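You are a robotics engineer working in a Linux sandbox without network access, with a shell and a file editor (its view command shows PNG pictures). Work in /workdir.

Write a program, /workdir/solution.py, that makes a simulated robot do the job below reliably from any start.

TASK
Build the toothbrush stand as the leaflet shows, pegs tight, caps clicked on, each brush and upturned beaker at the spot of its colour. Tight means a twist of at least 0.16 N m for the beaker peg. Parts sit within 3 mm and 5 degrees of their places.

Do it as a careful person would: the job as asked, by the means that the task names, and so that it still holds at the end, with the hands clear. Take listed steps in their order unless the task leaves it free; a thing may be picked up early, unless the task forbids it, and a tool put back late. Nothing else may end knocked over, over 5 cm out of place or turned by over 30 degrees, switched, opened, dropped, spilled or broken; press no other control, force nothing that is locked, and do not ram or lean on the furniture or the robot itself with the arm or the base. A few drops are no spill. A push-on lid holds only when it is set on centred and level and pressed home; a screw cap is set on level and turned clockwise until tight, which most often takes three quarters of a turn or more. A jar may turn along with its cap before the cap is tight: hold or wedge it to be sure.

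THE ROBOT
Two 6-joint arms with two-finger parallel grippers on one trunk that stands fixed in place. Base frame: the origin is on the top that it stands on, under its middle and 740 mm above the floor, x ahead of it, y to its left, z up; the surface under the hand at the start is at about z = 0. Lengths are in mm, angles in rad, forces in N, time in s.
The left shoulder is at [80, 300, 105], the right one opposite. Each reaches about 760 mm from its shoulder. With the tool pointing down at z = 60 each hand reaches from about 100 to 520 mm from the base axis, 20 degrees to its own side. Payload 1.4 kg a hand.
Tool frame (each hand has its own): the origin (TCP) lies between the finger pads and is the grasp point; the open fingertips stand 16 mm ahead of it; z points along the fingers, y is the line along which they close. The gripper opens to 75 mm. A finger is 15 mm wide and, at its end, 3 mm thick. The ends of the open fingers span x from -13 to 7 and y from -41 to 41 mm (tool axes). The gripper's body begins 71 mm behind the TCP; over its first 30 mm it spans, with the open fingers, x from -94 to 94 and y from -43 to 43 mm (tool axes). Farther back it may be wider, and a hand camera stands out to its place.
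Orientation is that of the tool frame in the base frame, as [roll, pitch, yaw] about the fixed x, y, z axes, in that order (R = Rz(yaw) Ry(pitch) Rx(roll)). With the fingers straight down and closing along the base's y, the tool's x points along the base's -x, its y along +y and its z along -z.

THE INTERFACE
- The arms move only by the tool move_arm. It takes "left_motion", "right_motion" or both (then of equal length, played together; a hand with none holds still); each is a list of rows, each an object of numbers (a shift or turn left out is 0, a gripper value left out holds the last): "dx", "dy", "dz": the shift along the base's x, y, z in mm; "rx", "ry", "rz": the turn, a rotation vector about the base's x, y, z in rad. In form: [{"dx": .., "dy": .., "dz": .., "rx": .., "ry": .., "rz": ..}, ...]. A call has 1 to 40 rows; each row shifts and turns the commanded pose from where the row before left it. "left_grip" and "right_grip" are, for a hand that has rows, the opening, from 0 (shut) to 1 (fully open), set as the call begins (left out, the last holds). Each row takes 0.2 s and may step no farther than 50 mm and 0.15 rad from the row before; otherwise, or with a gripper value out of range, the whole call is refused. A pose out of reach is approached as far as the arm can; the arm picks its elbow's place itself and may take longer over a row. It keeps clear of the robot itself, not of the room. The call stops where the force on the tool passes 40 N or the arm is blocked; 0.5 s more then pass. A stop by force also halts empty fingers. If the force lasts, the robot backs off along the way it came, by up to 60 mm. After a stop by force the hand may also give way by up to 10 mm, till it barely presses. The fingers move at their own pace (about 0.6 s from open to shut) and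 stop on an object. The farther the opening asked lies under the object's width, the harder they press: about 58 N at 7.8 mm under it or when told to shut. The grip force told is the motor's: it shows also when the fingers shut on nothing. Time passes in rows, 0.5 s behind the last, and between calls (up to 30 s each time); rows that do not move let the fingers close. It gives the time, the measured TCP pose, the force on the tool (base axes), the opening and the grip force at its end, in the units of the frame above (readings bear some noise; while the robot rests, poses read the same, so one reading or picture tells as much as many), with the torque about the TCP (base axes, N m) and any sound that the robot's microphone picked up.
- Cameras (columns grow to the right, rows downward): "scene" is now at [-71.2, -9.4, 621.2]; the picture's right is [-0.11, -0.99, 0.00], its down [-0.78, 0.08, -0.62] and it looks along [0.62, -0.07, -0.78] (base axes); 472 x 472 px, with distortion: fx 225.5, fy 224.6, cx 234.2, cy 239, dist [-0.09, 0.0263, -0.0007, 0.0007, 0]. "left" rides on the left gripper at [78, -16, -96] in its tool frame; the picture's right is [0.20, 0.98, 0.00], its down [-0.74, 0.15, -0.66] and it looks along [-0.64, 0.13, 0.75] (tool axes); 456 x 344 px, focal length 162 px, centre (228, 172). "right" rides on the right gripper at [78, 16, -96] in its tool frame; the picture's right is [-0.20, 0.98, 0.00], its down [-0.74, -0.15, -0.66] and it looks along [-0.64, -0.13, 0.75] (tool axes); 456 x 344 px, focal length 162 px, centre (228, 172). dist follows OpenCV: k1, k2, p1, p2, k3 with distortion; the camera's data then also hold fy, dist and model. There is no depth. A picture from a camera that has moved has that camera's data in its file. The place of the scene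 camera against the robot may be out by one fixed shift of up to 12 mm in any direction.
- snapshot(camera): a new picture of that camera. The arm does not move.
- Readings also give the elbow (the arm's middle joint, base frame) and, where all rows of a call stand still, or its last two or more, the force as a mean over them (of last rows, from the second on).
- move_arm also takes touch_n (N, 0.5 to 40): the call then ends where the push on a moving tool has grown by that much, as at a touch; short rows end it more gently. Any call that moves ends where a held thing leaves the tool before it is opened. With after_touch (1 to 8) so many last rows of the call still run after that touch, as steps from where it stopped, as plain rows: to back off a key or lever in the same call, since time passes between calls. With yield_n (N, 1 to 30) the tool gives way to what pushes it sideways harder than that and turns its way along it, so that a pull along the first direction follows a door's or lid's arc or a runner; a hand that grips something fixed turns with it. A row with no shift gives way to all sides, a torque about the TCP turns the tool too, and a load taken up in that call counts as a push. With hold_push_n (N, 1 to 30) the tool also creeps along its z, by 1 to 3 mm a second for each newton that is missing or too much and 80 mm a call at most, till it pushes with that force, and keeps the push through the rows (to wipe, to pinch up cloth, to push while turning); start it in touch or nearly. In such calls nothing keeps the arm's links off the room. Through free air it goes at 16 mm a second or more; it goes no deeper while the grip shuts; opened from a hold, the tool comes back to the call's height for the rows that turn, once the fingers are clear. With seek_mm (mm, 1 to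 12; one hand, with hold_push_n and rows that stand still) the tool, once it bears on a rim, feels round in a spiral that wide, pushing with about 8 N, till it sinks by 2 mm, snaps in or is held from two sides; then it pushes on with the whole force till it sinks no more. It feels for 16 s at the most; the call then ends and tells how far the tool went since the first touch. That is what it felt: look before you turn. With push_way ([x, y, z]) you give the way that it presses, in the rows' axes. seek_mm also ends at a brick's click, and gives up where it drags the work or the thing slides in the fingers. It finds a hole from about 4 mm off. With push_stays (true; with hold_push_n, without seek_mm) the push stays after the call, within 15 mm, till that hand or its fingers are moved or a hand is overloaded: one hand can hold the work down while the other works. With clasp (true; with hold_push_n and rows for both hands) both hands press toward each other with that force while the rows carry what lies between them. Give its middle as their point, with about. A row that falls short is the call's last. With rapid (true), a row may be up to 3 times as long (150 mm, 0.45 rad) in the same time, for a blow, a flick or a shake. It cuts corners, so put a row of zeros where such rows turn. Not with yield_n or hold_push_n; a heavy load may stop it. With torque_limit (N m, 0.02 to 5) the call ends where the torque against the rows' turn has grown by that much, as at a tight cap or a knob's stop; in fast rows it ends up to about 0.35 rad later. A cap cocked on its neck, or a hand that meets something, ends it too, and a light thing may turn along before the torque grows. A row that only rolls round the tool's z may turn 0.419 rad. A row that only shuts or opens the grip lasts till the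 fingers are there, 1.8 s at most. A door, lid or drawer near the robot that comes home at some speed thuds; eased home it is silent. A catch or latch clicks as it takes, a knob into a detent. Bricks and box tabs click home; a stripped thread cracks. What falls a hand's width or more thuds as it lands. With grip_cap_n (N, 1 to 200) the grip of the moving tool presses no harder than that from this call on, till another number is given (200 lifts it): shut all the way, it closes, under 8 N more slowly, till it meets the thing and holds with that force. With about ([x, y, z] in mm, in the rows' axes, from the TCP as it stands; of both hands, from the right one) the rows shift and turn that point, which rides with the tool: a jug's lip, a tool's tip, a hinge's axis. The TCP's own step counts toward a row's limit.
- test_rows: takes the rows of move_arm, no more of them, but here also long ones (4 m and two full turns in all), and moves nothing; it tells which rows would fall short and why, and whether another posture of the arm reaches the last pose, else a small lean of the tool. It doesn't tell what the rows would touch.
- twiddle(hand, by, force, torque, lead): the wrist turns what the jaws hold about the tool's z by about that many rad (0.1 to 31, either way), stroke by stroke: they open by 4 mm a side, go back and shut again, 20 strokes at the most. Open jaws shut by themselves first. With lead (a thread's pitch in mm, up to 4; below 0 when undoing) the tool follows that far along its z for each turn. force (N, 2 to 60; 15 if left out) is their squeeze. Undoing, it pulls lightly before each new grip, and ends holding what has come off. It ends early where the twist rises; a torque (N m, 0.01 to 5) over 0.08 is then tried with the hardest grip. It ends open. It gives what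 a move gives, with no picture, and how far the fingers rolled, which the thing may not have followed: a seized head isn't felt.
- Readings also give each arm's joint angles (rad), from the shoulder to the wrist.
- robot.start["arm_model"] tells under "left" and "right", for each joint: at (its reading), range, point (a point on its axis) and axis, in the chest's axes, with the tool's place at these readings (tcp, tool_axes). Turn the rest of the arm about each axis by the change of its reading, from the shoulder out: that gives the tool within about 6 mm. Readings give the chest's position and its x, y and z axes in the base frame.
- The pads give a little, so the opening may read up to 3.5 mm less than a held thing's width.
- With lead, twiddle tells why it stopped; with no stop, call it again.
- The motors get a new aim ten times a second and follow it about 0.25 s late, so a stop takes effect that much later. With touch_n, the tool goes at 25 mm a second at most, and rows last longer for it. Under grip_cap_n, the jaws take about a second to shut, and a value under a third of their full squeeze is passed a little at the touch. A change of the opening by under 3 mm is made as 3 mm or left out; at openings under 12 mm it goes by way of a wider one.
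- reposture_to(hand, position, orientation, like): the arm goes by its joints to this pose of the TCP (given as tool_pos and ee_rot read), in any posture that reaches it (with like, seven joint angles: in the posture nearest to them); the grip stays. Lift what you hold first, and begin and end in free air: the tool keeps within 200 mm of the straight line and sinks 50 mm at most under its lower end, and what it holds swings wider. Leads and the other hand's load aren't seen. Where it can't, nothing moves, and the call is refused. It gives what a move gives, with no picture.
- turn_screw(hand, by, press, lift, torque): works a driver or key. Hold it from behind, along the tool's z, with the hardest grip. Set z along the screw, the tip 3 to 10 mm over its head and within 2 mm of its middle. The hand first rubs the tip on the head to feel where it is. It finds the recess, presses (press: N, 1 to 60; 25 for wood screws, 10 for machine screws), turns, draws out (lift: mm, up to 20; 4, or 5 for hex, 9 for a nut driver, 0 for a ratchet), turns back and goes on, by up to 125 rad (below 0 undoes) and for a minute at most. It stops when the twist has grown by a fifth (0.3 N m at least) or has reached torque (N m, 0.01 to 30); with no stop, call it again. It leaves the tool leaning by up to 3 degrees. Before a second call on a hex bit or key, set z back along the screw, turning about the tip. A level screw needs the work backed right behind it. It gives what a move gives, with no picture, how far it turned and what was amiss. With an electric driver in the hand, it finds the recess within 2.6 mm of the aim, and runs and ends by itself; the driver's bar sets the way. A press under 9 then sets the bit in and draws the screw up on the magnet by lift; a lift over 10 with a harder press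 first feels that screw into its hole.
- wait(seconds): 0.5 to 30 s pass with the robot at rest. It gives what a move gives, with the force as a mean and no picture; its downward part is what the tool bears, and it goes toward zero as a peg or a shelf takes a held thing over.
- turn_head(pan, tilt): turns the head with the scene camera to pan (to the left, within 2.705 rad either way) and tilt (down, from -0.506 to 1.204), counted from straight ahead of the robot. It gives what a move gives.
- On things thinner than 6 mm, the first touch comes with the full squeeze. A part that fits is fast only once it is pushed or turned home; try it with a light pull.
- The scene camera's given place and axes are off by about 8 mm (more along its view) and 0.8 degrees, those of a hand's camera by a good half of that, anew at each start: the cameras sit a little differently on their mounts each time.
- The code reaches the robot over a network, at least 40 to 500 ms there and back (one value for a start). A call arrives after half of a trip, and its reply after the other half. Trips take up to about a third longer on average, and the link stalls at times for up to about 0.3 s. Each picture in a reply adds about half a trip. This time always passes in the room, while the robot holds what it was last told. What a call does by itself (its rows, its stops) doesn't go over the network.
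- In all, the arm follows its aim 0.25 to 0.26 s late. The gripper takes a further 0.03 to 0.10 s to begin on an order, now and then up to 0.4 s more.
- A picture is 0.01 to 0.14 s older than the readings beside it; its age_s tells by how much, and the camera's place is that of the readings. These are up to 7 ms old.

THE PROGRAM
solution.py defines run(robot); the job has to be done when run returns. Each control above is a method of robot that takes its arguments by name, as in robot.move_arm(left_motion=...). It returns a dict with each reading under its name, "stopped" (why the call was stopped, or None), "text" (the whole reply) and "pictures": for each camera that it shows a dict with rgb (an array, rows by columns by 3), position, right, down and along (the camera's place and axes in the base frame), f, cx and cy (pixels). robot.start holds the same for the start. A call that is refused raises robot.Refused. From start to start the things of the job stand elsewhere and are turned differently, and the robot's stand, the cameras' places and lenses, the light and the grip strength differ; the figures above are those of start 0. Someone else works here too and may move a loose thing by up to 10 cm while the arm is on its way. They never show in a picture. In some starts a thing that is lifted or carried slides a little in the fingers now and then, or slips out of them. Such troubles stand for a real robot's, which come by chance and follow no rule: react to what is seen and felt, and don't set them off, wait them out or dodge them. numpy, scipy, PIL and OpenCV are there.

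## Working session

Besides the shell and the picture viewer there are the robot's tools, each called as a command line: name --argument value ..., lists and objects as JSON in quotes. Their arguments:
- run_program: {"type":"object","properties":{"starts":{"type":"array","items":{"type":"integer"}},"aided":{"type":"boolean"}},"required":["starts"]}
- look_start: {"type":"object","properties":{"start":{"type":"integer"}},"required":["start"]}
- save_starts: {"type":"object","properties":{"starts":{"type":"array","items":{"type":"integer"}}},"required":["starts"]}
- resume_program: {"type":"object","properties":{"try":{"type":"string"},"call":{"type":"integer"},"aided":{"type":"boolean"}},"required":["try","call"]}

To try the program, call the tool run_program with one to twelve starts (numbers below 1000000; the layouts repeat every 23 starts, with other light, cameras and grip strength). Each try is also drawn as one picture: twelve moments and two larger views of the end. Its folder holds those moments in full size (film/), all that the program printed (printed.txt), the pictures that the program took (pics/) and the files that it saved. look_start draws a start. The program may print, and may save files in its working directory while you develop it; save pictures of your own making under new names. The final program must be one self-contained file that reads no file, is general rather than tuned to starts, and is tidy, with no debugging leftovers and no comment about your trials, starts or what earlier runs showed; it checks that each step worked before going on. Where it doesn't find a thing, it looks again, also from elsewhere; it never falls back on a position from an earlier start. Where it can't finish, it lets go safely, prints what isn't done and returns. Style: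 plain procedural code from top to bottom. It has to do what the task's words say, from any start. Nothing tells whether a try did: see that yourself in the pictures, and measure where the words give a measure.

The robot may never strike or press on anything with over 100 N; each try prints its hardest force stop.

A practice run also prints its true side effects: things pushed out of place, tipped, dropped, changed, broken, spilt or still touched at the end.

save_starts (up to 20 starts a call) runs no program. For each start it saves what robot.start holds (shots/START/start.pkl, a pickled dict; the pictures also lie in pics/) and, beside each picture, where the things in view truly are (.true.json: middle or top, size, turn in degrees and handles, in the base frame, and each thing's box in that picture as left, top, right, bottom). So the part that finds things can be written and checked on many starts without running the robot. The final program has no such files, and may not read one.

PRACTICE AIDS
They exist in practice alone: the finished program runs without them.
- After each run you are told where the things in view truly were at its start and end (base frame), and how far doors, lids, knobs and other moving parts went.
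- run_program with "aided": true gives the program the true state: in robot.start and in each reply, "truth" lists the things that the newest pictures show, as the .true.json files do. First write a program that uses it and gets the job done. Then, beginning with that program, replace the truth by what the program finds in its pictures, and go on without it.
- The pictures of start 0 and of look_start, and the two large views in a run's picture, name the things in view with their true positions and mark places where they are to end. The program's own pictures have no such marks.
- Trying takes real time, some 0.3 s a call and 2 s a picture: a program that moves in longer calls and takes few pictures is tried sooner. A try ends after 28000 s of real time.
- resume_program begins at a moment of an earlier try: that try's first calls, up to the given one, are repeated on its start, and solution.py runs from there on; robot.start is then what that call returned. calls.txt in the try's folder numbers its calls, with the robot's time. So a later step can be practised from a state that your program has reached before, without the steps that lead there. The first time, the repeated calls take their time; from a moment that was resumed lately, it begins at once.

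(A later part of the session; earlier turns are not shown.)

```bash
cd /workdir; cat src/k_steps.py
```

```text
# ---------------------------------------------------------------- taking and setting down

def look(arm, *first):
    return study(snap(arm.side), first)


def set_gap(arm, gap, **options):
    send(arm, [arm.aim], gap, **options)


def relax(arm):
    """Aims the joints at where they are, so that the hand presses on nothing."""
    send(arm, [arm.joints + arm.lag.mean(0)])


def approach(move):
    """Brings the open fingers round a thing, looking at it twice on the way."""
    thing, arm = move.thing, move.arm
    planned = thing.pose @ move.grasp
    go(arm, reach(arm, planned @ shift(z=-move.back)), move.opening)
    for back in (move.back, 12):
        if back < move.back:
            slide(arm, thing.pose @ move.grasp @ shift(z=-back))
        loosen(thing, 0.15 * play_of(thing))
        if look(arm, thing)[0] is False and back == move.back:
            lose(thing, middle_of(thing))
            raise Setback("the %s is not where it was" % thing.name)
        miss = untwist(inv(planned) @ thing.pose @ move.grasp)
        if norm(miss[:3]) > 8 or norm(miss[3:]) > 0.15:
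            back_off(arm, move.back - back)
            raise Setback("the %s lies elsewhere than thought" % thing.name)
    goal, lead = thing.pose @ move.grasp, np.zeros(3)
    for attempt in range(4):
        if attempt:
            slide(arm, shift(*lead) @ goal @ shift(z=-12))
        slide(arm, shift(*lead) @ goal, 4)
        miss = untwist(inv(tool_now(arm)) @ goal)
        print("    reach", miss[:3].round(1))  # dev
        if norm(miss[:3] / [2.5, 3.5, 3]) < 1:
            break
        lead += 0.4 * goal[:3, :3] @ np.clip(miss[:3], -6, 6)
    return miss


def pick(move):
    thing, arm = move.thing, move.arm
    thing.missed.append(move.key)
    reached = norm(approach(move)[:3]) < 6
    if reached:
        set_gap(arm, 0, grip_cap_n=thing.kind.squeeze)
    print("    gap", arm.gap, arm.reply[arm.side + "_grasp_force"])  # dev
    if not reached or not -4.5 < arm.gap - move.width < 3:
        set_gap(arm, move.opening)
        back_off(arm, move.back)
        raise Setback("the fingers did not close on the %s" % thing.name)
    move.origin = Bag(goal=thing.pose, joint=thing.joint, support=thing.support)
    if thing.support:
        move.origin.goal = inv(thing.support.pose) @ thing.pose
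    thing.haunts = [(end.support, end.goal @ shift(z=-end.joint.drop), end.joint) for end in (move.origin, move) if end.support]
    pose = twist(untwist(inv(tool_now(arm)) @ thing.pose @ move.grasp) * [1, 0, 1, 0, 1, 0]) @ inv(move.grasp)
    believe(thing, pose, adjoint(inv(pose)) * [0.8, 0.4, 0.8, 0.008, 0.008, 0.008])
    arm.held, arm.move, thing.holder, thing.handled = thing, move, arm, True
    if not thing.threaded:
        slide(arm, shift(z=thing.joint.lift) @ tool_now(arm))
        check_held(arm)


def check_held(arm, slack=0.02):
    thing = arm.held
    loosen(thing, slack * play_of(thing))
    look(arm, thing)
    print("    held", untwist(thing.pose @ arm.move.grasp).round(3), arm.gap)  # dev


def hand_over(arm):
    """Counts the held thing as resting where it is now; if that is at its goal, then upright and at the goal's height."""
    move, thing, joint = arm.move, arm.held, arm.move.joint
    pose, goal = tool_now(arm) @ thing.pose, goal_of(move) @ shift(z=-joint.drop)
    if np.abs(misses(arm)).max() < 5:
        pose = pose_of(goal[:3, :3], np.r_[middle_of(thing, pose)[:2] - middle_of(thing, goal)[:2], 0] + goal[:3, 3])
        root = doubt_of(pose, 1 + joint.play[0], 0.7, 0.008 + joint.play[1], 0.02 + joint.play[2], thing.points.mean(0))
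    else:
        root = doubt_of(pose, 4, 4, 0.05, 0.05)
    arm.held = thing.holder = None
    believe(thing, pose, root, move.support)
    thing.joint, thing.stops = joint, move.stops


def let_go(arm):
    relax(arm)
    if arm.held:
        hand_over(arm)
    set_gap(arm, arm.move.opening)
    back_off(arm, arm.move.back)


# ---------------------------------------------------------------- fitting things into their places

def goal_of(move):
    return move.support.pose @ move.goal if move.support else move.goal


def tool_for(arm, height):
    """The tool's pose that has the held thing at a height over its goal."""
    return shift(z=height) @ goal_of(arm.move) @ inv(arm.held.pose)


def misses(arm):
    """Where the held thing's ends are, counted from where the goal has them."""
    ends = arm.move.joint.ends
    return carry(tool_now(arm) @ arm.held.pose, ends) - carry(goal_of(arm.move), ends)


def height(arm):
    return misses(arm)[:, 2].max()


def bring(arm, lift):
    """Carries the held thing to a height over its goal, which may have been moved meanwhile."""
    for _ in range(4):
        go(arm, reach(arm, tool_for(arm, lift)))
        check_held(arm)
        if np.abs(misses(arm) - [0, 0, lift]).max() < 12:
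            return
    raise Setback("could not bring the %s over its place" % arm.held.name)


def draw_out(arm, rim):
    if misses(arm)[:, 2].min() < rim - 2:
        press(arm, shift(z=rim + 4) @ goal_of(arm.move), [0, 0, 0], 4)
    slide(arm, tool_for(arm, rim + 7), 4, free=False)


def tip_in(arm, rim):
    """The dish dips a corner into the recess, slides to the end wall, lowers its long edge and slides to the side wall."""
    goal, (length, width, _) = goal_of(arm.move), arm.held.points.max(0)
    for end, side in RANDOM.permutation([(-1, -1), (-1, 1), (1, -1), (1, 1)]):
        corner = shift(length * end, width * side)
        poses = [goal @ shift(-back * end, -aside * side, rim - 3) @ corner @ turn(Y, end * pitch) @ turn(X, -side * 0.12) @ inv(corner)
                 for back, aside, pitch in ((6, 4, 0.05), (0, 4, 0.05), (0, 4, 0), (0, 0, 0))]
        if not np.isnan(joints_for(arm, np.array(poses) @ inv(arm.held.pose), lean=0)).any():
            break
    slide(arm, shift(z=8) @ poses[0] @ inv(arm.held.pose))
    slide(arm, poses[0] @ inv(arm.held.pose), 2, free=False)
    state(arm, "entry %d %d" % (end, side))  # dev
    for pose, force in zip(poses[1:] + [goal], [(1.2, 0, -1.5), (0.9, 0, -2), (0, 1.6, -2), (0, 0.6, -3)]):
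        press(arm, pose, goal[:3, :3] @ (np.array(force) * [end, side, 1]))
        state(arm, "tip")  # dev


def peck(arm, rim, aside):
    """Comes down on an opening, a little aside of where its middle is thought to be."""
    if arm.move.joint.play[0] > 0.8:
        slide(arm, shift(*aside) @ tool_for(arm, rim + 4), 3)
        slide(arm, shift(*aside) @ tool_for(arm, rim - 5.5), 2.5, free=False)
    else:
        swoop(arm, shift(*aside) @ tool_for(arm, rim), goal_of(arm.move)[:3, 3] + [0, 0, rim], 3.5)


def pass_rim(arm, rim):
    """Tries an opening, along a widening spiral, until the held thing goes in.

    Where it lands on something firm, the landing shows how far the arm strays. The pins sway and show nothing.
    """
    move, joint, lead, phase = arm.move, arm.move.joint, np.zeros(3), RANDOM.uniform(0, 2 * PI)
    long, firm = len(joint.ends) > 1, joint is not JOINTS["bridge"] and joint is not JOINTS["cap"]
    for attempt in range(8 if joint is JOINTS["dish"] else 16):
        if attempt:
            draw_out(arm, rim)
        else:
            slide(arm, tool_for(arm, rim + 6))
        if long or attempt % 2 == 0:
            check_held(arm)
        stray = carry(turn(Z, phase + 2.4 * attempt), [joint.spiral * np.sqrt(attempt), 0, 0])
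        if joint is JOINTS["dish"]:
            tip_in(arm, rim)
        else:
            peck(arm, rim, lead + stray)
        if long and height(arm) < rim - 0.5:
            check_held(arm, 0.25)
        state(arm, "peck")  # dev
        lead -= 0.6 * firm * np.clip(misses(arm).mean(0) - stray, -3, 3) * [1, 1, 0]
        if rim - 4 < height(arm) < (rim - 1.5 if joint is JOINTS["bridge"] else np.inf):
            press(arm, shift(*stray) @ shift(z=rim - 6) @ goal_of(move), [0, 0, -1])
            if long and height(arm) < rim - 2:
                check_held(arm, 0.1)
            state(arm, "rub")  # dev
        if height(arm) < rim - 3.5:
            return
    draw_out(arm, rim)
    raise Setback("the %s does not go in" % arm.held.name)


def lower(arm):
    """Lowers a loosely fitting thing to the middle of its place."""
    lead = np.zeros(3)
    for attempt in range(5):
        slide(arm, shift(*lead) @ tool_for(arm, 8))
        slide(arm, shift(*lead) @ tool_for(arm, -1.5), 2.5, free=False)
        state(arm, "lower")  # dev
        if norm(misses(arm)[0, :2]) < 1.3 or arm.move.place is None:
            break
        lead -= 0.6 * np.clip(misses(arm)[0], -3, 3) * [1, 1, 0]


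def push_home(arm):
    for force in (2, 4, 7):
        press(arm, goal_of(arm.move), [0, 0, -force])
        state(arm, "home")  # dev
        if height(arm) < 1.5:
            break


def click_on(arm):
    for force in (7, 14, 19, 24, 29, 35, 42):
        if not arm.clicked:
            press(arm, goal_of(arm.move), [0, 0, -force], 4)
            state(arm, "click")  # dev
    press(arm, goal_of(arm.move), [0, 0, -2], 3)
    print("clicked", arm.clicked, height(arm).round(1))  # dev
    if not arm.clicked:
        raise Setback("the cap does not click on")


def round_peg(arm, angles):
    """The postures that have the hand on the peg, turned clockwise by some angles."""
    return joints_for(arm, goal_of(arm.move) @ turn(Z, -angles) @ shift(z=1) @ arm.move.grasp, 0.02, 0.05)


def turn_peg(arm, angles, force):
    """Turns the peg while pressing on it, which keeps the foot from turning along. Gives the twist."""
    rub(arm, round_peg(arm, angles), goal_of(arm.move)[:3, 3], force)
    print("    turn %.2f twist %.2f gap %.1f" % (angles[-1], arm.reply[arm.side + "_wrist_torque"][Z], arm.gap), ((tool_now(arm) @ inv(arm.move.grasp) @ shift(z=88))[:3, 3] - carry(goal_of(arm.move), [0, 0, 88])).round(1), np.round(arm.reply[arm.side + "_force"]), "t=%.0f" % world.robot.time)  # dev
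    return arm.reply[arm.side + "_wrist_torque"][Z]


def stroke_of(arm):
    """The angles through which the hand has room to turn round the peg."""
    angles = np.arange(-30, 31) * 0.135
    path = round_peg(arm, angles)
    free = ~np.isnan(path[:, 0])
    free[free] = clearance(arm, path[free], arm.move.opening, ignoring=arm.move.thing) > 0
    runs = label(free)[0]
    angles = angles[free & (runs == runs[np.argmin(np.abs(angles) + 10 * ~free)])]
    if len(angles) < 7:
        raise Setback("no room to turn the peg")
    return angles


def grip_peg(arm, squeeze):
    set_gap(arm, 0, grip_cap_n=squeeze)
    if arm.gap < arm.move.width - 6:
        raise Setback("the fingers did not close on the peg")


def tighten(arm, start):
    """Turns on in small steps with the hardest grip. True once the peg bears well over the twist that is asked."""
    grip_peg(arm, 200)
    return any(turn_peg(arm, np.array([angle]), 13) > 3.5 * TIGHT for angle in start + 0.045 * np.arange(1, 14))


def screw_on(arm):
    """Runs the peg down stroke by stroke, in a grip that slips when it seats, and then tightens it."""
    move, angles = arm.move, stroke_of(arm)
    stroke, turned, snug, twists = angles[angles > 0], 0, False, []
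    while turned < 2 * THREAD:
        if snug or turned > 1.1 * THREAD:
            if tighten(arm, angles[0]):
                return
            stroke, turned = stroke[5:], turned + 0.6
        grip_peg(arm, 15)
        for part in np.array_split(stroke, 1 + len(stroke) // 16) if len(stroke) else []:
            twists.append(turn_peg(arm, part, 5))
            turned += 0.135 * len(part)
            snug = twists[-1] > min(np.median(twists) + 0.09, 2 * TIGHT) or arm.gap < move.width - 4
            if snug:
                break
        send(arm, [arm.joints + arm.lag.mean(0)] * 2, move.opening)
        path = round_peg(arm, angles)
        glide(arm, path[:1 + travel(path, arm.joints).argmin()][::-1])
        if turned < 8:
            look(arm)
            glide(arm, round_peg(arm, angles[:1]))
        stroke = angles[1:]
    raise Setback("the peg does not get tight")


def deliver(arm):
    thing, joint = arm.held, arm.move.joint
    arm.clicked = False
    if not thing.threaded:
        bring(arm, joint.lift)
        for rim in joint.rims:
            pass_rim(arm, rim)
    if joint is JOINTS["cap"]:
        click_on(arm)
    elif joint is JOINTS["peg"]:
        if thing.threaded:
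            arm.move.goal = arm.move.origin.goal
        press(arm, goal_of(arm.move), [0, 0, -3])
        hand_over(arm)
        thing.threaded = True
        try:
            screw_on(arm)
        except Setback:
            let_go(arm)
            raise
    elif joint.play[0] < 0.8:
        push_home(arm)
    elif not joint.drop:
        lower(arm)
    let_go(arm)


# ---------------------------------------------------------------- the job

def in_place(thing):
    """Whether a thing, as last seen, sits at its place on the foot."""
    rest = named("foot")[0].pose @ thing.place @ shift(z=-thing.joint.drop)
    distance = norm(middle_of(thing) - carry(rest, thing.points.mean(0)))
    print("placed", thing.name, thing.paint, "%.1f %.3f" % (distance, norm(thing.pose[:3, Z] - rest[:3, Z])), (middle_of(thing) - carry(rest, thing.points.mean(0))).round(1), thing.sighting and "q %.2f" % thing.sighting.quality, "t=%.0f" % world.robot.time)  # dev
    return distance < (2.6 if thing.name == "beaker" else 5) and norm(thing.pose[:3, Z] - rest[:3, Z]) < 0.085


def finish(move):
    """Takes the held thing to its goal and looks whether it sits there."""
    thing, arm = move.thing, move.arm
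    deliver(arm)
    seen = look(arm, thing)[0] or look_closely(thing)
    if not seen:
        lose(thing, middle_of(thing))
        raise Setback("the %s is not where it was set down" % thing.name)
    if move.place is not None:
        thing.place = move.place
        if not in_place(thing):
            thing.place = None
            raise Setback("the %s does not sit right" % thing.name)
        if thing.joint.play[0] < 0.8:
            rest = goal_of(move)
            believe(thing, rest, doubt_of(rest, thing.joint.play[0], 0.2, *thing.joint.play[1:]), move.support)
    if move.place is not None or move.goal is not move.origin.goal:
        thing.missed = []


def carry_on(arm):
    """After a setback with a thing in the hand: tries once more, then puts it back, and at last just lets go."""
    move = arm.move
    move.retries += 1
    if move.retries > 3 or arm.held.threaded:
        return let_go(arm)
    if move.retries > 1:
        move.goal, move.joint, move.support = move.origin.goal, move.origin.joint, move.origin.support
        move.place, move.stops = None, []
    finish(move)


def open_tasks():
    """The things that could go to the open places of the first step that has any."""
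    for step in world.steps:
        tasks = [(thing, place) for name, paint, place in step if not any(thing.place is place for thing in named(name))
                 for thing in named(name) if thing.place is None and paint in (None, thing.paint)]
        if tasks:
            return tasks
    return []


def inspect():
    """Looks the stand over from both sides. The places of loose parts that have shifted are open again."""
    parts = named("beaker") + named("brush")
    for thing in parts:
        loosen(thing, doubt_of(thing.pose, 1, 0.5, 0.015, 0.05, thing.points.mean(0)))
    for arm in world.arms:
        calibrate(arm, 1)
    for thing in parts:
        if not in_place(thing):
            thing.place = None


def advance():
    """Makes the next move of the job. False when none is left."""
    study(snap("scene"))
    for arm in world.arms:
        if arm.held:
            carry_on(arm)
            return True
    explore(world.things)
    if not open_tasks():
        inspect()
    if not open_tasks():
        return False
    move = choose(open_tasks())
    print("move", move.thing.name, move.thing.paint, move.arm.side, "tilt %.0f cost %.1f" % (np.degrees(move.tilt), move.cost), goal_of(move)[:3, 3].round(), "t=%.0f" % world.robot.time)  # dev
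    pick(move)
    finish(move)
    foot = named("foot")[0]
    loosen(foot, doubt_of(foot.pose, 0.2, 0, 0, 0.001))
    return True


def build():
    setbacks = 0
    while setbacks < PATIENCE:
        checkpoint()  # dev
        try:
            if not advance():
                return
        except (Setback, world.robot.Refused) as setback:
            print("Setback:", setback)
            setbacks += 1
    raise Setback("too many setbacks")


def withdraw():
    """Sets down what is still held and takes both hands away from the stand."""
    for arm in 3 * world.arms:
        try:
            if arm.held:
                arm.move.retries = max(arm.move.retries, 1)
                carry_on(arm)
            park(arm)
        except (Setback, world.robot.Refused) as setback:
            print("Setback:", setback)


def places():
    """The steps of the leaflet: each a list of a kind of thing, its paint if that matters, and its place on the foot."""
    brushes, beakers = linear_sum_assignment(-world.spots[:4, :4])[1], linear_sum_assignment(-world.spots[4:, 4:])[1] + 4
    return [[("dish", None, shift(z=14.5))], [("post", None, shift(x, 0, 7.5)) for x in (-SOCKET_X, SOCKET_X)],
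            [("bridge", None, shift(z=100.8))], [("cap", None, shift(x, 0, 112.8)) for x in (-SOCKET_X, SOCKET_X)],
            [("peg", None, shift(x, 0, FOOT_TOP)) for x in (-STUD_X, STUD_X)],
            [("beaker", paint, shift(SPOTS[k, 0], 0, 32.6)) for paint, k in zip(SPOT_PAINTS[4:], beakers)],
            [("brush", paint, shift(SPOTS[k, 0], 0, 27)) for paint, k in zip(SPOT_PAINTS, brushes)]]
```

```bash
cd /workdir; cat src/y_setup.py src/z_run.py dev/build.py dev/tail.py dev/ed.py dev/t8.py
```

```text
def set_up(robot):
    start = robot.start
    world.robot = robot
    square = np.array([(-18, -17, 90), (18, -17, 90), (18, 17, 90), (-18, 17, 90)])
    mast = [cone(0, 0, 0, 45, 108, 104), box(0, 0, 45, 100, 76, 66), loft(square, square + [-210, 0, 610])]
    world.fixed.append(Bag(name="mast", paint="dark", solids=mast, pose=shift(), holder=None))
    for side, sign in (("left", -1), ("right", 1)):
        tool, shoulder = pose_in(start, side), shift(60, -300 * sign, 105)
        mount, joints = inv(tool) @ given_pose(start["pictures"][side]), solve(shoulder, tool)
        offsets, sags = [0.01, 0.015, 0.025, 0.045, 0.02, 0.045], [0, 0.001, 0.002, 0.005, 0.01, 0]
        pedestal = Bag(name="pedestal", paint="dark", pose=shift(*shoulder[:2, 3]), holder=None,
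                       solids=[box(0, 0, 0, 8, 84, 206), cone(0, 0, 8, 145, 96, 110)])
        world.fixed.append(pedestal)
        world.arms.append(Bag(
            side=side, sign=sign, shoulder=shoulder, pedestal=pedestal, given_mount=mount, command=tool,
            joints=joints, aim=joints, rest=joints, parked=True, lag=np.outer([-1, 1], FRICTION),
            gap=start[side + "_finger_gap"], held=None, reply=start, clicked=False,
            errors=np.r_[np.zeros(6), 0, 0.001, 0.003, 0.005, 0.02, 0, np.zeros(6)],
            slot=add_unknowns(np.r_[offsets, sags, WANDER]),
            base=add_frame(shoulder @ turn(Y, -0.013), [9, 4, 4, 0.008, 0.01, 0.005]),
            mount=add_frame(mount, [4.5, 4.5, 5, 0.008, 0.008, 0.008])))
    world.scene = add_frame(np.eye(4), [10, 10, 12, 0.02, 0.02, 0.02])
    for name, paint in INVENTORY:
        kind = KINDS[name]
        world.things.append(add_frame(None, [0] * 6, name=name, paint=paint, kind=kind, solids=kind.solids,
                                      points=kind.points, coarse=kind.coarse, loose=bool(kind.holds) or name == "foot",
                                      holder=None, handled=False, threaded=False, place=None, support=None,
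                                      sighting=None, missed=[], stops=[], haunts=[],
                                      joint=JOINTS[FIXTURES[name][0] if name in FIXTURES else "table"]))


def run(robot):
    set_up(robot)
    try:
        survey()
        world.steps = places()
        build()
    except (Setback, robot.Refused) as setback:
        print("Giving up:", setback)
    withdraw()
    undone = [thing.paint + " " + thing.name for thing in world.things if thing.kind.holds and thing.place is None]
    print("Not done: " + ", ".join(undone) if undone else "The stand is built.")
"""build.py final | build.py [resume=path] [exp=file] [report] [limit=N]"""
import sys,glob,re
src=''.join(open(f).read() for f in sorted(glob.glob('/workdir/src/*.py')))
A=dict((a.split('=')+[1])[:2] for a in sys.argv[1:])
if 'final' in A:
    src=''.join(l for l in src.splitlines(True) if not l.rstrip().endswith('# dev'));src=re.sub(r'\n{4,}','\n\n\n',src)
else:
    src+=open('/workdir/dev/tail.py').read()+'\nRESUME=%r\nREPORT=%r\nKEEP=%r\nLIMIT=%s\nSETBACKS=%s\n'%(A.get('resume') and '/workdir/'+A['resume'],'report' in A,'nokeep' not in A,A.get('limit',999),A.get('setbacks',3))
    if 'exp' in A: src+=open('/workdir/dev/'+A['exp']).read()
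compile(src,'solution.py','exec');open('/workdir/solution.py','w').write(src)


# ---- development harness
import pickle, time, traceback, os
np.set_printoptions(precision=3, suppress=True, linewidth=200)


class Counted:
    def __init__(self, robot, calls):
        self.robot, self.calls, self.start, self.Refused, self.time, self.truth, self.picture = robot, calls, robot.start, robot.Refused, 0, {}, None

    def __getattr__(self, name):
        def call(**kw):
            reply = getattr(self.robot, name)(**kw)
            self.calls += 1
            self.time = reply.get("time_s", self.time)
            if name != "snapshot" and (reply.get("stopped") or extra(reply)):
                print("      #%d %s" % (self.calls, name), reply.get("stopped"), extra(reply))
            if name == "snapshot":
                self.picture = (kw["camera"], reply["pictures"][kw["camera"]])
            if reply.get("truth"):
                self.truth = reply["truth"]
            return reply
        return call


def extra(reply):
    return [l for l in reply["text"].split("\n") if l and not l.startswith(("left_", "right_", "left joints", "right joints", "time_s", "chest", "head pan", "truth", "stops so"))]


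def checkpoint():
    robot, world.robot = world.robot, None
    pickle.dump((world.__dict__, RANDOM.bit_generator.state), open("cp_%04d.pkl" % robot.calls, "wb"))
    world.robot = robot
    print("== checkpoint", robot.calls, "t=%.0f" % robot.time, "cpu=%.0f" % time.process_time())


_study = study


def study(view, first=()):
    robot, world.robot = world.robot, None
    if robot.picture and KEEP:
        pickle.dump((world.__dict__, robot.picture, list(first)), open("st_%04d.pkl" % robot.calls, "wb"))
    world.robot = robot
    print("#%d" % robot.calls, end="")
    return _study(view, first)


def restore(state):
    world.__dict__.update(state)
    for thing in world.things:
        thing.kind = KINDS[thing.name]
        thing.solids, thing.points = thing.kind.solids, thing.kind.points


def report():
    for thing in world.things:
        if thing.pose is not None and not thing.holder:
            print("  at", thing.name, thing.paint, carry(thing.pose, (thing.points.max(0) + thing.points.min(0)) / 2).round(1), np.degrees(np.arctan2(thing.pose[1, 0], thing.pose[0, 0])).round(1))


_run = run


def run(robot):
    try:
        if RESUME:
            saved = pickle.load(open(RESUME, "rb"))
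            restore(saved[0])
            if len(saved) == 2:
                RANDOM.bit_generator.state = saved[1]
            world.robot = Counted(robot, int(RESUME[-8:-4]))
            resume()
        else:
            _run(Counted(robot, 0))
    except SystemExit:
        print("ABORT")
    except BaseException:
        print(traceback.format_exc()[-900:])
    print("END t=%.0f cpu=%.0f" % (world.robot.time, time.process_time()))
    if REPORT:
        report()


def resume():
    build()
    withdraw()


_advance = advance
MADE = [0, 0]


def advance():
    if MADE[0] >= LIMIT or MADE[1] >= SETBACKS:
        raise SystemExit
    MADE[0] += 1
    MADE[1] += 1
    result = _advance()
    MADE[1] -= 1
    return result


LOG = open("log.txt", "w", buffering=1)
GLIDES = open("glides.txt", "w", buffering=1)
_print = print


def print(*a, file=None, **k):
    if file:
        return _print(*a, file=file, **k)
    _print(*a, file=LOG, **k)
    if not str(a[0]).startswith((" ", "#", "==")):
        _print(*a, **k)


def state(arm, tag):
    goal = goal_of(arm.move)
    print("    %s" % tag, (untwist(inv(goal) @ tool_now(arm) @ arm.held.pose) * [1, 1, 1, 1e3, 1e3, 1e3]).round(1), np.round(arm.reply[arm.side + "_force"]), "t=%.0f" % world.robot.time)

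def sub(f,a,b):
    f='/workdir/src/'+f.removesuffix('.py')+'.py' if '/' not in f else f
    s=open(f).read(); assert s.count(a)==1,(f,s.count(a),a); open(f,'w').write(s.replace(a,b))
"""planner on true layouts: t8.py all|s1,s2 [seed] [only=step names]"""
from fake import *
ONLY=sys.argv[3].split(',') if len(sys.argv)>3 else None
for s in (range(23) if sys.argv[1]=='all' else map(int,sys.argv[1].split(','))):
    m,v=truth_world(s);W=m.world;foot=m.named('foot')[0];o='';t0=time.time()
    R=np.random.default_rng(int(sys.argv[2])*100+s)
    W.spots=np.eye(6)
    if int(sys.argv[2]):
        for a in W.arms: a.errors[:6]=R.normal(size=6)*[.008,.012,.02,.04,.015,.04]
    for step in m.places():
      W.steps=[step];o+=' | '+step[0][0][:4];n=0
      while [x for x in m.open_tasks() if x[0].pose is not None]:
        T=[x for x in m.open_tasks() if x[0].pose is not None];n+=1
        try:
            if n>14 or (ONLY and step[0][0] not in ONLY): raise m.Setback('')
            mv=m.choose(T);a=mv.arm;t=mv.thing;o+=' %s%.0f:%.0f'%(a.side[0],np.degrees(mv.tilt),mv.cost)
            tool=t.pose@mv.grasp;G=m.goal_of(mv)
            if m.route(a,m.joints_for(a,tool@m.shift(z=-mv.back)),mv.opening) is None: o+=' NOROUTE1'
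            a.joints=m.joints_for(a,m.shift(z=t.joint.lift)@tool);a.held=t;a.move=mv;t.holder=a;t.pose=np.linalg.inv(mv.grasp);t.handled=True
            if m.route(a,m.joints_for(a,m.shift(z=mv.joint.lift)@G@mv.grasp),mv.width) is None: o+=' NOROUTE2'
            a.held=t.holder=None;t.pose=G@m.shift(z=-mv.joint.drop);a.joints=m.joints_for(a,G@mv.grasp@m.shift(z=-mv.back))
            if mv.joint is m.JOINTS['peg']:
                try: o+='(%.1f)'%np.ptp(m.stroke_of(a))
                except m.Setback: o+=' NOSTROKE'
            if m.route(a,a.rest,mv.opening) is None: o+=' NOROUTE3'
            a.joints=a.rest;t.joint,t.stops,t.place=mv.joint,mv.stops,mv.place
        except m.Setback as e:
            t,place=T[0];t.place=place;t.pose=foot.pose@place;t.handled=True
            if not ONLY or step[0][0] in ONLY: o+=' FAIL-'+t.paint
    print(s,'%.0fs'%(time.time()-t0),o,flush=True)
```

```bash
cd /workdir; cp -r src v/src_bak4; cat > /tmp/e1.py <<'EOF'
import sys; sys.path.insert(0,'/workdir/dev')
from ed import sub
sub('k_steps','''def in_place(thing):
    """Whether a thing, as last seen, sits at its place on the foot."""
    rest = named("foot")[0].pose @ thing.place @ shift(z=-thing.joint.drop)
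    distance = norm(middle_of(thing) - carry(rest, thing.points.mean(0)))
    print("placed", thing.name, thing.paint, "%.1f %.3f" % (distance, norm(thing.pose[:3, Z] - rest[:3, Z])), (middle_of(thing) - carry(rest, thing.points.mean(0))).round(1), thing.sighting and "q %.2f" % thing.sighting.quality, "t=%.0f" % world.robot.time)  # dev
    return distance < (2.6 if thing.name == "beaker" else 5) and norm(thing.pose[:3, Z] - rest[:3, Z]) < 0.085
''','''def in_place(thing):
    """Whether a thing, as last seen, sits at its place on the foot."""
    rest = named("foot")[0].pose @ thing.place @ shift(z=-thing.joint.drop)
    miss, lean = middle_of(thing) - middle_of(thing, rest), norm(thing.pose[:3, Z] - rest[:3, Z])
    print("placed", thing.name, thing.paint, miss.round(1), "%.3f yaw %.2f" % (lean, untwist(inv(rest) @ thing.pose)[5]), thing.sighting and "q %.2f" % thing.sighting.quality, "t=%.0f" % world.robot.time)  # dev
    return norm(miss[:2]) < (2.4 if thing.name == "beaker" else 4.5) and abs(miss[Z]) < 3.5 and lean < 0.085


def check_placed(thing):
    """A thing that seems out of its place gets a second look before its place is open again."""
    if not in_place(thing):
        loosen(thing, 0.4 * play_of(thing))
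        if not (look_closely(thing) and in_place(thing)):
            thing.place = None
            raise Setback("the %s does not sit right" % thing.name)
''')
sub('k_steps','''    """Takes the held thing to its goal and looks whether it sits there."""
    thing, arm = move.thing, move.arm
    deliver(arm)
    seen = look(arm, thing)[0] or look_closely(thing)
    if not seen:
        lose(thing, middle_of(thing))
        raise Setback("the %s is not where it was set down" % thing.name)
    if move.place is not None:
        thing.place = move.place
        if not in_place(thing):
            thing.place = None
            raise Setback("the %s does not sit right" % thing.name)
        if thing.joint.play[0] < 0.8:
            rest = goal_of(move)
            believe(thing, rest, doubt_of(rest, thing.joint.play[0], 0.2, *thing.joint.play[1:]), move.support)
    if move.place is not None or move.goal is not move.origin.goal:
''','''    """Takes the held thing to its goal and looks whether it sits there, unless its click or its twist has shown that."""
    thing, arm, joint = move.thing, move.arm, move.joint
    deliver(arm)
    if joint is JOINTS["cap"] or joint is JOINTS["peg"]:
        thing.place = move.place
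    elif not (look(arm, thing)[0] or look_closely(thing)):
        lose(thing, middle_of(thing))
        raise Setback("the %s is not where it was set down" % thing.name)
    elif move.place is not None:
        thing.place = move.place
        check_placed(thing)
    if move.place is not None and joint.play[0] < 0.8:
        believe(thing, goal_of(move), doubt_of(goal_of(move), joint.play[0], 0.2, *joint.play[1:]), move.support)
    if move.place is not None or move.goal is not move.origin.goal:
''')
sub('k_steps','''    for thing in parts:
        if not in_place(thing):
            thing.place = None
''','''    for thing in parts:
        check_placed(thing)
''')
EOF
python /tmp/e1.py; cat dev/fakebot.py dev/fake.py
```

```text
"""offline stand-in: python fakebot.py start [seed] [trouble]; runs /workdir/solution.py"""
from fake import *
import os,runpy
from scipy.spatial.transform import Rotation as Rot
inv=np.linalg.inv
COL=dict(table=(0,0,0),cream=(.42,.03,.4),white=(.31,.01,.5),paper=(.34,.0,.35),dark=(.2,0,-1.2),wood=(.82,.08,-.05),green=(.18,.38,-.3),orange=(1.4,.08,-.1),yellow=(1.5,.5,0),pink=(.5,-.33,.1),red=(1.3,-.45,-.5),wall=(.17,-.01,.1))
def rgb(p):
    a,g,l=np.array(COL[p])+[-.42,0,4.65];m=l-g/3
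    return np.exp([m+a/2,m+g,m-a/2])-4
class Refused(Exception): pass
class Fake:
    Refused=Refused
    def __init__(s,start,seed,trouble):
        s.m,s.v0=truth_world(start);m=s.m;s.W=W=m.world;s.R=R=np.random.default_rng(seed);s.t=0;s.trouble=trouble
        s.st=pickle.load(open(f'/workdir/shots/{start}/start.pkl','rb'));W.scene.pose=m.twist(R.normal(size=6)*[6,6,6,.01,.01,.01]);W.spots=np.eye(6)
        W.things=[t for t in W.things if t.pose is not None]
        s.places=[(n,m.named('foot')[0].pose@p) for st in m.places() for n,_,p in st]+[('brush',m.named('rack')[0].pose@m.shift(x,0,4)) for x in(-60,-20,20,60)]
        for a in W.arms:
            a.joints=m.solve(a.shoulder,a.command);a.errors[:6]=R.normal(size=6)*[.008,.012,.02,.04,.015,.04];a.errors[12:]=0
            a.base.pose=m.shift(*(a.command-m.tool_now(a))[:3,3]*[1,.3,0.2])@a.base.pose;a.mount.pose=a.mount.pose@m.twist(R.normal(size=6)*[3,3,3,.006,.006,.006])
        s.start=dict(s.reply(),pictures={c:s.render(c) for c in('scene','left','right')})
    def reply(s,stopped=None,text=''):
        r=dict(time_s=s.t,stopped=stopped,text=text)
        for a in s.W.arms:
            T=s.m.chain(a.shoulder,a.joints)[6];h=a.side
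            r.update({h+'_tool_pos':T[:3,3].tolist(),h+'_ee_rot':Rot.from_matrix(T[:3,:3]).as_euler('xyz').tolist(),h+'_finger_gap':a.gap,h+'_force':[0,0,0],h+'_grasp_force':0,h+'_wrist_torque':[0,0,0.7*(a.held is not None and a.held.name=='peg')]})
        return r
    def render(s,c):
        m=s.m;a=next((a for a in s.W.arms if a.side==c),None);p=dict(s.st['pictures'][c])
        if a:
            G=m.chain(a.shoulder,a.joints)[6]@a.given_mount;p.update(position=G[:3,3],right=G[:3,0],down=G[:3,1],along=G[:3,2])
        v=m.Bag(arm=a,given=m.given_pose(p),focal=np.array([p['f'],p.get('fy',p['f'])]),middle=np.array([p['cx'],p['cy']])-.5,lens=np.array(p.get('dist',[0.]*5)),joints={b.side:b.joints for b in s.W.arms},
            hands={b.side:m.Bag(name='hand',paint='dark',solids=m.hand_solids(b.gap),gap=b.gap,holder=b,pose=np.eye(4),slot=None) for b in s.W.arms})
        H,Wd=np.shape(p['rgb'])[:2];Hc=210 if a else H;S=m.stage(v);eye=m.eye_of(v)[0];S.things=[e for e in S.things if e[0].name!='wall']
        def shade(px):
            rays=m.rays_of(v,px);d,o=m.first_hits(S.things,rays)
            w=rays@eye[:3,:3].T;dt=eye[2,3]/np.maximum(-w[:,2],1e-4);L=m.carry(inv(m.named('foot')[0].pose),eye[:3,3]+w*dt[:,None])
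            out=np.where(((abs(L[:,0])<760)&(L[:,1]<510)&(L[:,1]>-400))[:,None],rgb('table'),rgb('wall'))
            for n,(t,P) in enumerate(S.things):
                k=np.flatnonzero(o==n)
                if not len(k): continue
                X=m.carry(inv(P),rays[k]*d[k,None]);B=[b for b in t.solids if b.role!='mark']
                D=np.concatenate([np.where(((X@b.normals.T-b.offsets).max(1)<.01)[:,None],X@b.normals.T-b.offsets,-99) for b in B],1)
                N=np.concatenate([b.normals for b in B])[D.argmax(1)]@(eye@P)[:3,:3].T;col=np.tile(rgb(t.paint),(len(k),1))
                for b in t.solids:
                    if b.role=='mark':
                        ins=(X@b.normals.T-b.offsets).max(1)<(.8 if t.name=='brush' else .01);sp=np.linalg.norm(m.SPOTS-b.centre,axis=1)
                        col[ins]=rgb(m.SPOT_PAINTS[sp.argmin()]) if t.name=='foot' and sp.min()<2 else rgb('white') if t.name=='brush' else rgb('dark')
                out[k]=col*(.85+.15*N[:,2:]+.05*N[:,:1])
            u=m.unit(rays);al=u@S.centres.T;hit=(((S.centres**2).sum(1)-al**2<(S.radii*.85)**2)&(al>0)&(al<(np.minimum(d,dt)*np.linalg.norm(rays,axis=1))[:,None])).any(1)
            out[hit]=rgb('dark');return out
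        g=np.stack(np.meshgrid(np.arange(0,Wd,2),np.arange(0,Hc,2)),-1).astype(float)
        im=shade(g.reshape(-1,2)+.5).reshape(len(g),-1,3).repeat(2,0).repeat(2,1)
        e=(cv2.dilate(im,np.ones((5,5)))-cv2.erode(im,np.ones((5,5)))).max(2)>4;px=np.argwhere(e)[:,::-1].astype(float)
        im[e]=(sum((shade(px+o)/255)**2.2 for o in((-.37,-.12),(.12,-.37),(.37,.12),(-.12,.37)))/4)**(1/2.2)*255
        full=np.tile(rgb('dark'),(H,Wd,1));full[:Hc]=im
        p['rgb']=np.clip(cv2.GaussianBlur((full/255)**2.2,(0,0),.5)**(1/2.2)*255+s.R.normal(size=full.shape),0,255).astype(np.uint8);return p
    def snapshot(s,camera):
        s.t+=.5;p=s.render(camera);cv2.imwrite('last_%s.png'%camera,p['rgb'][...,::-1]);return dict(pictures={camera:p},text='')
    def arm(s,h): return next(a for a in s.W.arms if a.side==h)
    def grip(s,a,gap):
        m=s.m;T=m.tool_now(a)
        if a.held and gap>a.gap+1:
            t=a.held;t.pose=T@t.pose;a.held=t.holder=None
            for n,P in s.places:
                E=inv(P)@t.pose
                if n==t.name and np.linalg.norm(E[:2,3])<15 and -30<E[2,3]<12:
                    print('   [fake] placed',n,E[:3,3].round(1));t.pose=P@m.turn(2,np.arctan2(E[1,0],E[0,0]))@m.shift(z=-8*(n=='brush' and P[2,3]>10));break
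            else: t.pose=m.shift(z=-m.carry(t.pose,t.points)[:,2].min())@t.pose
        elif a.held: return
        if gap<a.gap-3:
            for t in s.W.things:
                if not t.kind.holds or t.holder: continue
                X=m.carry(inv(T)@t.pose,m.surface_points(t.solids,3)) if np.linalg.norm(m.middle_of(t)-T[:3,3])<110 else np.zeros((0,3))
                X=X[(X[:,2]<15)&(X[:,2]>-20)&(X[:,0]<8)&(X[:,0]>-14)&(abs(X[:,1])<a.gap/2+1)]
                if len(X) and np.ptp(X[:,1])>max(gap,5):
                    gap=np.ptp(X[:,1])-1;t.pose=m.shift(y=-(X[:,1].max()+X[:,1].min())/2)@inv(T)@t.pose;t.holder=a;a.held=t;break
        a.gap=gap
    def step(s,a):
        m=s.m;aim=m.solve(a.shoulder,a.command)
        if np.isnan(aim).any() or abs(aim[3])>1.537 or abs(aim[5])>2.06: print('   [fake] OUT OF REACH',aim);return
        before=a.joints;a.joints=np.clip(a.joints,aim-m.FRICTION,aim+m.FRICTION);s.t+=.2
        if a.held:
            t=a.held;P=m.tool_now(a)@t.pose;low=m.carry(P,t.points)[:,2].min()
            T=m.shift(z=max(-low,0))@m.tool_now(a)
            for n,G in s.places:
                z=P[2,3]-G[2,3]+8*(n=='brush' and G[2,3]>10)
                if n==t.name and np.linalg.norm((inv(G)@P)[:2,3])<15 and -40<z<0:
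                    E=inv(G)@P;T=G@m.shift(z=-8*(n=='brush' and G[2,3]>10))@m.turn(2,np.arctan2(E[1,0],E[0,0]))@inv(t.pose);low=-1
            if low<0: a.joints=m.joints_for(a,T,.2,0)
        return before
    def move_arm(s,**kw):
        m=s.m;s.t+=.7
        for a in s.W.arms:
            rows=kw.get(a.side+'_motion')
            if rows is None: continue
            assert 1<=len(rows)<=40
            if a.side+'_grip' in kw: s.grip(a,75*kw[a.side+'_grip'])
            Q=[];m.other_arm(a).rest=m.other_arm(a).joints
            if 'hold_push_n' in kw:
                P=m.tool_now(a)@(a.held.pose if a.held else np.eye(4))
                d=min([P[2,3]-G[2,3] for n,G in s.places if a.held and n==a.held.name and np.linalg.norm((inv(G)@P)[:2,3])<3]+[5])
                a.joints=m.joints_for(a,m.shift(z=-d)@m.tool_now(a),.2,0);a.command=m.chain(a.shoulder,a.joints)[6]
                return s.reply(text='heard: a click')
            for r in rows:
                d=np.array([r.get(k,0) for k in('dx','dy','dz','rx','ry','rz')]);assert np.linalg.norm(d[:3])<=50 and np.linalg.norm(d[3:])<=.15,d
                a.command=m.pose_of(m.twist(d)[:3,:3]@a.command[:3,:3],a.command[:3,3]+d[:3]);s.step(a);Q.append(a.joints)
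                if a.held and m.tool_now(a)[2,3]>70 and np.linalg.norm(d[:2])>20 and s.R.random()<.02*s.trouble:
                    t=a.held;p=m.tool_now(a)[:2,3]+s.R.normal(size=2)*30;a.held=t.holder=None;a.gap=0;rest=t.kind.rests[s.R.integers(len(t.kind.rests))]
                    s.put(t,p,rest);print('   [fake] DROP',t.name,m.middle_of(t).round());a.command=m.chain(a.shoulder,a.joints)[6]
                    return s.reply('the held thing left the tool')
            c=m.clearance(a,Q,a.gap,ignoring=None)
            if c.min()<-4 and len(rows)>1: print('   [fake] CLEARANCE',c.min().round(1))
            if len(rows)>8 and s.R.random()<.03*s.trouble:
                L=[t for t in s.W.things if t.kind.holds and not t.holder and t.pose[2,3]<16 and m.distances(m.middle_of(t)[None],m.named('foot')[0])[0]>10 and t.name not in m.FIXTURES]
                if L: t=L[s.R.integers(len(L))];s.put(t,m.middle_of(t)[:2]+s.R.normal(size=2)*50,m.shift(*-t.pose[:2,3])@t.pose);print('   [fake] MOVED',t.name,m.middle_of(t).round())
        return s.reply(text='a click')
    def put(s,t,p,rest):
        m=s.m
        for k in range(500):
            t.pose=m.shift(*(p+s.R.normal(size=2)*k))@m.turn(2,s.R.uniform(-3,3))@m.shift(*-m.carry(rest,t.points).mean(0)[:2])@rest
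            if min(m.distances(m.carry(t.pose,t.points),o).min() for o in m.obstacles() if o is not t)>12: break
    def reposture_to(s,hand,position,orientation):
        a=s.arm(hand);a.command=s.m.pose_of(Rot.from_euler('xyz',orientation).as_matrix(),np.array(position));s.step(a);return s.reply()
    def twiddle(s,hand,**kw):
        a=s.arm(hand);s.grip(a,a.gap+8);s.t+=15;return s.reply(text='the twist reached the torque')
    def wait(s,seconds): s.t+=seconds;return s.reply()
    def turn_head(s,pan,tilt): return s.reply()
if __name__=='__main__':
    A=list(map(int,sys.argv[1:]))+[0,0];os.chdir('/workdir');F=Fake(*A[:3]);code=open('solution.py').read();d='/tmp/fake%d'%A[0];os.makedirs(d,exist_ok=True);os.chdir(d)
    for f in glob.glob('*.pkl'): os.remove(f)
    import types;M=types.ModuleType('sol');open('sol.py','w').write(code);exec(compile(code,d+'/sol.py','exec'),M.__dict__);M.run(F)
from h import *
def truth_world(s):
    """a world filled from the true places"""
    m=load();st=pickle.load(open(f'/workdir/shots/{s}/start.pkl','rb'));m.set_up(m.Bag(start=st));W=m.world
    v=m.view_of('scene',st['pictures']['scene']);m.map_table(v);W.unseen=m.table_points()
    for n in('foot','leaflet'): m.find(m.named(n)[0],v)
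    T={}
    for s2 in (s,s+23,s+46):
      for f in glob.glob(f'/workdir/shots/{s2}/pics/*.true.json'):
        for t in json.load(open(f))['things']:
            if 'centre' in t and 'size' in t: T[(t['name'],tuple(t['centre']))]=t
    turned=s%23 in(9,15,22);f=m.named('foot')[0];p=f.pose[:2,3]
    c=min([(258,-60),(258,-110),(208,-110),(211,199)],key=lambda c:np.linalg.norm(p-c));f.pose=m.shift(*c)@m.turn(2,np.radians(-135 if turned else -90))
    m.named('holder')[0].pose=f.pose@m.shift(-275,120);m.named('rack')[0].pose=f.pose@m.shift(315,107)
    for t in W.things:
        nm=(t.paint.replace('dark','black')+' ' if t.name in('brush','beaker') else '')+{'brush':'toothbrush'}.get(t.name,t.name)
        k=next((k for k in T if k[0].endswith(nm)),None)
        if k is None or t.name in('foot','rack','holder'):
            if t.pose is None: print('missing',nm)
            continue
        x=T.pop(k);R=m.turn(2,np.radians(x['yaw']))
        if t.name=='peg':
            t.pose=m.shift(*x['centre'][:2])@R@m.turn(2,PEGYAW)@m.shift(-47.5)@t.kind.rests[0]
        else: t.pose=m.shift(*x['centre'][:2],x['foot_top_z'][0])@R
    for n,h in(('post','holder'),('brush','rack')):
        P=[t.pose[:2,3] for t in m.named(n) if t.pose is not None]
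        if len(P)==len(m.named(n)): m.named(h)[0].pose[:2,3]=np.mean(P,0)
    back=510
    W.fixed.append(m.Bag(name="wall",paint=None,holder=None,pose=f.pose,solids=[m.box(0,back+50,0,900,2000,100),m.box(0,back-80,0,220,2000,160)]))
    W.interest=f.pose[:3,3]
    for a in W.arms: m.choose_rest(a);a.joints=a.rest
    for a in W.arms: m.choose_rest(a);a.joints=a.rest
    return m,v
PEGYAW=np.pi
if __name__=='__main__':
    ims=[]
    for s in (0,3):
        m,v=truth_world(s);a=[t.pose.copy() for t in m.named('peg')]
        for t in m.named('peg'): t.pose=None
        for t in m.named('peg'): 
            if m.find(t,v): print(s,m.middle_of(t),np.degrees(np.arctan2(t.pose[1,2],t.pose[0,2])))
        print([(p[:3,3],np.degrees(np.arctan2(p[1,2],p[0,2]))) for p in a])
```

```bash
cd /workdir; export OMP_NUM_THREADS=1; python dev/build.py nokeep setbacks=6; cd dev; (timeout 560 python fakebot.py 3 1 > /tmp/f3.txt 2>&1 &); timeout 560 python fakebot.py 2 2 > /tmp/f2.txt 2>&1; sleep 5; tail -n 70 /tmp/f3.txt; tail -n 30 /tmp/f2.txt
```

```text
back 535.2359016233186
move dish white left tilt 0 cost 7.2 [250. -56.  15.] t=68
   [fake] placed dish [-0.1 -0.  -0. ]
placed dish white [-0.   0.3  0.5] 0.006 yaw -0.01 q 0.99 t=111
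move post wood left tilt 0 cost 5.7 [250.  30.   8.] t=111
   [fake] placed post [-0.1 -0.  -0. ]
placed post wood [ 0.1 -0.1 -0.1] 0.002 yaw -0.01 q 0.98 t=143
move post wood left tilt 22 cost 5.9 [ 250. -142.    7.] t=143
   [fake] placed post [-0.1 -0.  -0. ]
placed post wood [ 0.3 -0.1  0. ] 0.005 yaw -1.57 q 1.00 t=177
move bridge wood right tilt 0 cost 6.6 [249. -57. 101.] t=177
   [fake] placed bridge [ 0. -0. -0.]
placed bridge wood [0.1 0.  0. ] 0.002 yaw 0.00 q 1.00 t=219
move cap dark left tilt 0 cost 7.1 [250.  29. 113.] t=219
clicked True -0.5
   [fake] placed cap [-0. -0.  0.]
move cap dark right tilt 7 cost 7.3 [ 248. -142.  113.] t=255
clicked True 0.2
   [fake] placed cap [ 0. -0. -0.]
move peg white left tilt -52 cost 16.1 [180. 190.   0.] t=293
move peg white left tilt 0 cost 8.4 [249.  89.  20.] t=324
   [fake] placed peg [-0.1 -0.  -0. ]
move peg white left tilt 60 cost 15.5 [ 420. -170.    0.] t=374
move peg white right tilt 0 cost 9.0 [ 251. -202.   21.] t=404
   [fake] placed peg [ 0.  -0.1 -0. ]
move beaker green right tilt 15 cost 6.2 [249.  89.  33.] t=458
Setback: out of the right arm's reach
Setback: out of the right arm's reach
move beaker green right tilt 22 cost 6.4 [249.  89.  33.] t=488
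   [fake] placed beaker [ 0.1 -0.  -0. ]
placed beaker green [ 0.   0.1 -0.1] 0.003 yaw 0.52 q 1.00 t=540
move beaker orange left tilt 45 cost 7.3 [ 251. -202.   33.] t=540
   [fake] CLEARANCE -9.0
   [fake] placed beaker [-0.1 -0.  -0.1]
   [fake] CLEARANCE -4.6
placed beaker orange [ 0.6  0.3 -0.1] 0.020 yaw -1.56 q 0.87 t=582
move brush yellow right tilt 60 cost 7.6 [250. -38.  27.] t=582
   [fake] placed brush [1.4 0.3 0.7]
placed brush yellow [-1.8 -1.6 -1. ] 0.011 yaw -0.13 q 0.97 t=629
move brush dark right tilt 60 cost 7.9 [ 250. -110.   27.] t=629
   [fake] CLEARANCE -4.8
   [fake] placed brush [ 1.2 -0.3  0.8]
placed brush dark [-0.1 -0.  -0. ] 0.006 yaw -0.13 q 0.95 t=671
move brush red right tilt 75 cost 9.4 [250.  -2.  27.] t=671
   [fake] OUT OF REACH [-2.615 -0.801  2.332  3.027 -0.619 -1.652]
   [fake] OUT OF REACH [-2.543 -0.77   2.322  3.018 -0.737 -1.55 ]
   [fake] OUT OF REACH [-2.583 -0.729  2.316  3.018 -0.759 -1.449]
   [fake] OUT OF REACH [-2.597 -0.715  2.314  3.017 -0.766 -1.414]
   [fake] OUT OF REACH [-2.607 -0.784  2.336  3.024 -0.727 -1.461]
   [fake] placed brush [0.4 0.3 0.4]
placed brush red [ 0.1 -0.1  0.3] 0.002 yaw 0.09 q 1.00 t=718
move brush pink right tilt 75 cost 8.6 [250. -75.  27.] t=718
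Setback: no clear way for the right arm
move brush pink right tilt 60 cost 9.2 [250. -75.  27.] t=718
   [fake] placed brush [ 0.  -0.1 -0.4]
placed brush pink [-2.1 -0.1 -0.9] 0.037 yaw 0.18 q 0.98 t=761
placed beaker green [-0.1  0.3 -0. ] 0.000 yaw 0.52 q 1.00 t=783
placed beaker orange [ 0.2 -0.1 -0.2] 0.002 yaw -1.62 q 0.97 t=783
placed brush red [-0.3 -0.7 -0.7] 0.019 yaw 0.06 q 0.89 t=783
placed brush yellow [-0.2 -0.3 -0. ] 0.005 yaw -0.12 q 0.93 t=783
placed brush pink [-1.7 -1.8 -0.4] 0.030 yaw -0.13 q 0.88 t=783
placed brush dark [-0.  -0.1  0. ] 0.000 yaw 0.05 q 0.94 t=783
The stand is built.
END t=787 cpu=130
move peg white right tilt -45 cost 15.0 [ 240. -290.    0.] t=380
move peg white right tilt 0 cost 8.4 [ 259. -202.   21.] t=418
   [fake] placed peg [ 0.  -0.1 -0. ]
move beaker green right tilt 22 cost 7.1 [256.  89.  33.] t=464
   [fake] placed beaker [ 0.1 -0.  -0. ]
placed beaker green [-0.1  0.1 -0.1] 0.003 yaw -0.80 q 0.99 t=510
move beaker orange left tilt 52 cost 8.7 [ 259. -202.   33.] t=510
   [fake] CLEARANCE -6.8
   [fake] placed beaker [-0.1 -0.  -0.1]
placed beaker orange [0.4 0.3 0. ] 0.018 yaw -1.31 q 0.90 t=553
move brush yellow right tilt 60 cost 7.6 [257. -39.  27.] t=553
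   [fake] placed brush [0.2 0.9 1. ]
placed brush yellow [0.3 0.4 0.1] 0.004 yaw -0.29 q 0.98 t=600
move brush dark right tilt 60 cost 7.9 [ 258. -110.   27.] t=600
   [fake] placed brush [1.2 1.4 0.9]
placed brush dark [-0.6 -0.1 -0.3] 0.015 yaw -0.22 q 0.97 t=642
move brush red right tilt 75 cost 9.4 [257.  -2.  27.] t=642
   [fake] placed brush [ 0.1 -0.7 -0.9]
placed brush red [-0.2 -0.1 -0. ] 0.002 yaw 0.09 q 1.00 t=683
move brush pink right tilt 68 cost 8.8 [258. -74.  27.] t=683
   [fake] placed brush [ 0.3 -0.5 -0.6]
placed brush pink [ 0.  -0.   0.1] 0.004 yaw 0.06 q 1.00 t=726
placed beaker green [-0.2  0.1  0.1] 0.001 yaw -0.82 q 1.00 t=750
placed beaker orange [ 0.1 -0.1  0.1] 0.003 yaw -1.39 q 0.88 t=750
placed brush red [0.6 0.1 0.4] 0.002 yaw 0.14 q 1.00 t=750
placed brush yellow [-0.   0.2  0.1] 0.001 yaw -0.22 q 1.00 t=750
placed brush pink [-0.  -0.   0.1] 0.004 yaw 0.06 q 1.00 t=750
placed brush dark [ 0.2  0.1 -0. ] 0.006 yaw -0.13 q 1.00 t=750
The stand is built.
END t=757 cpu=131
```

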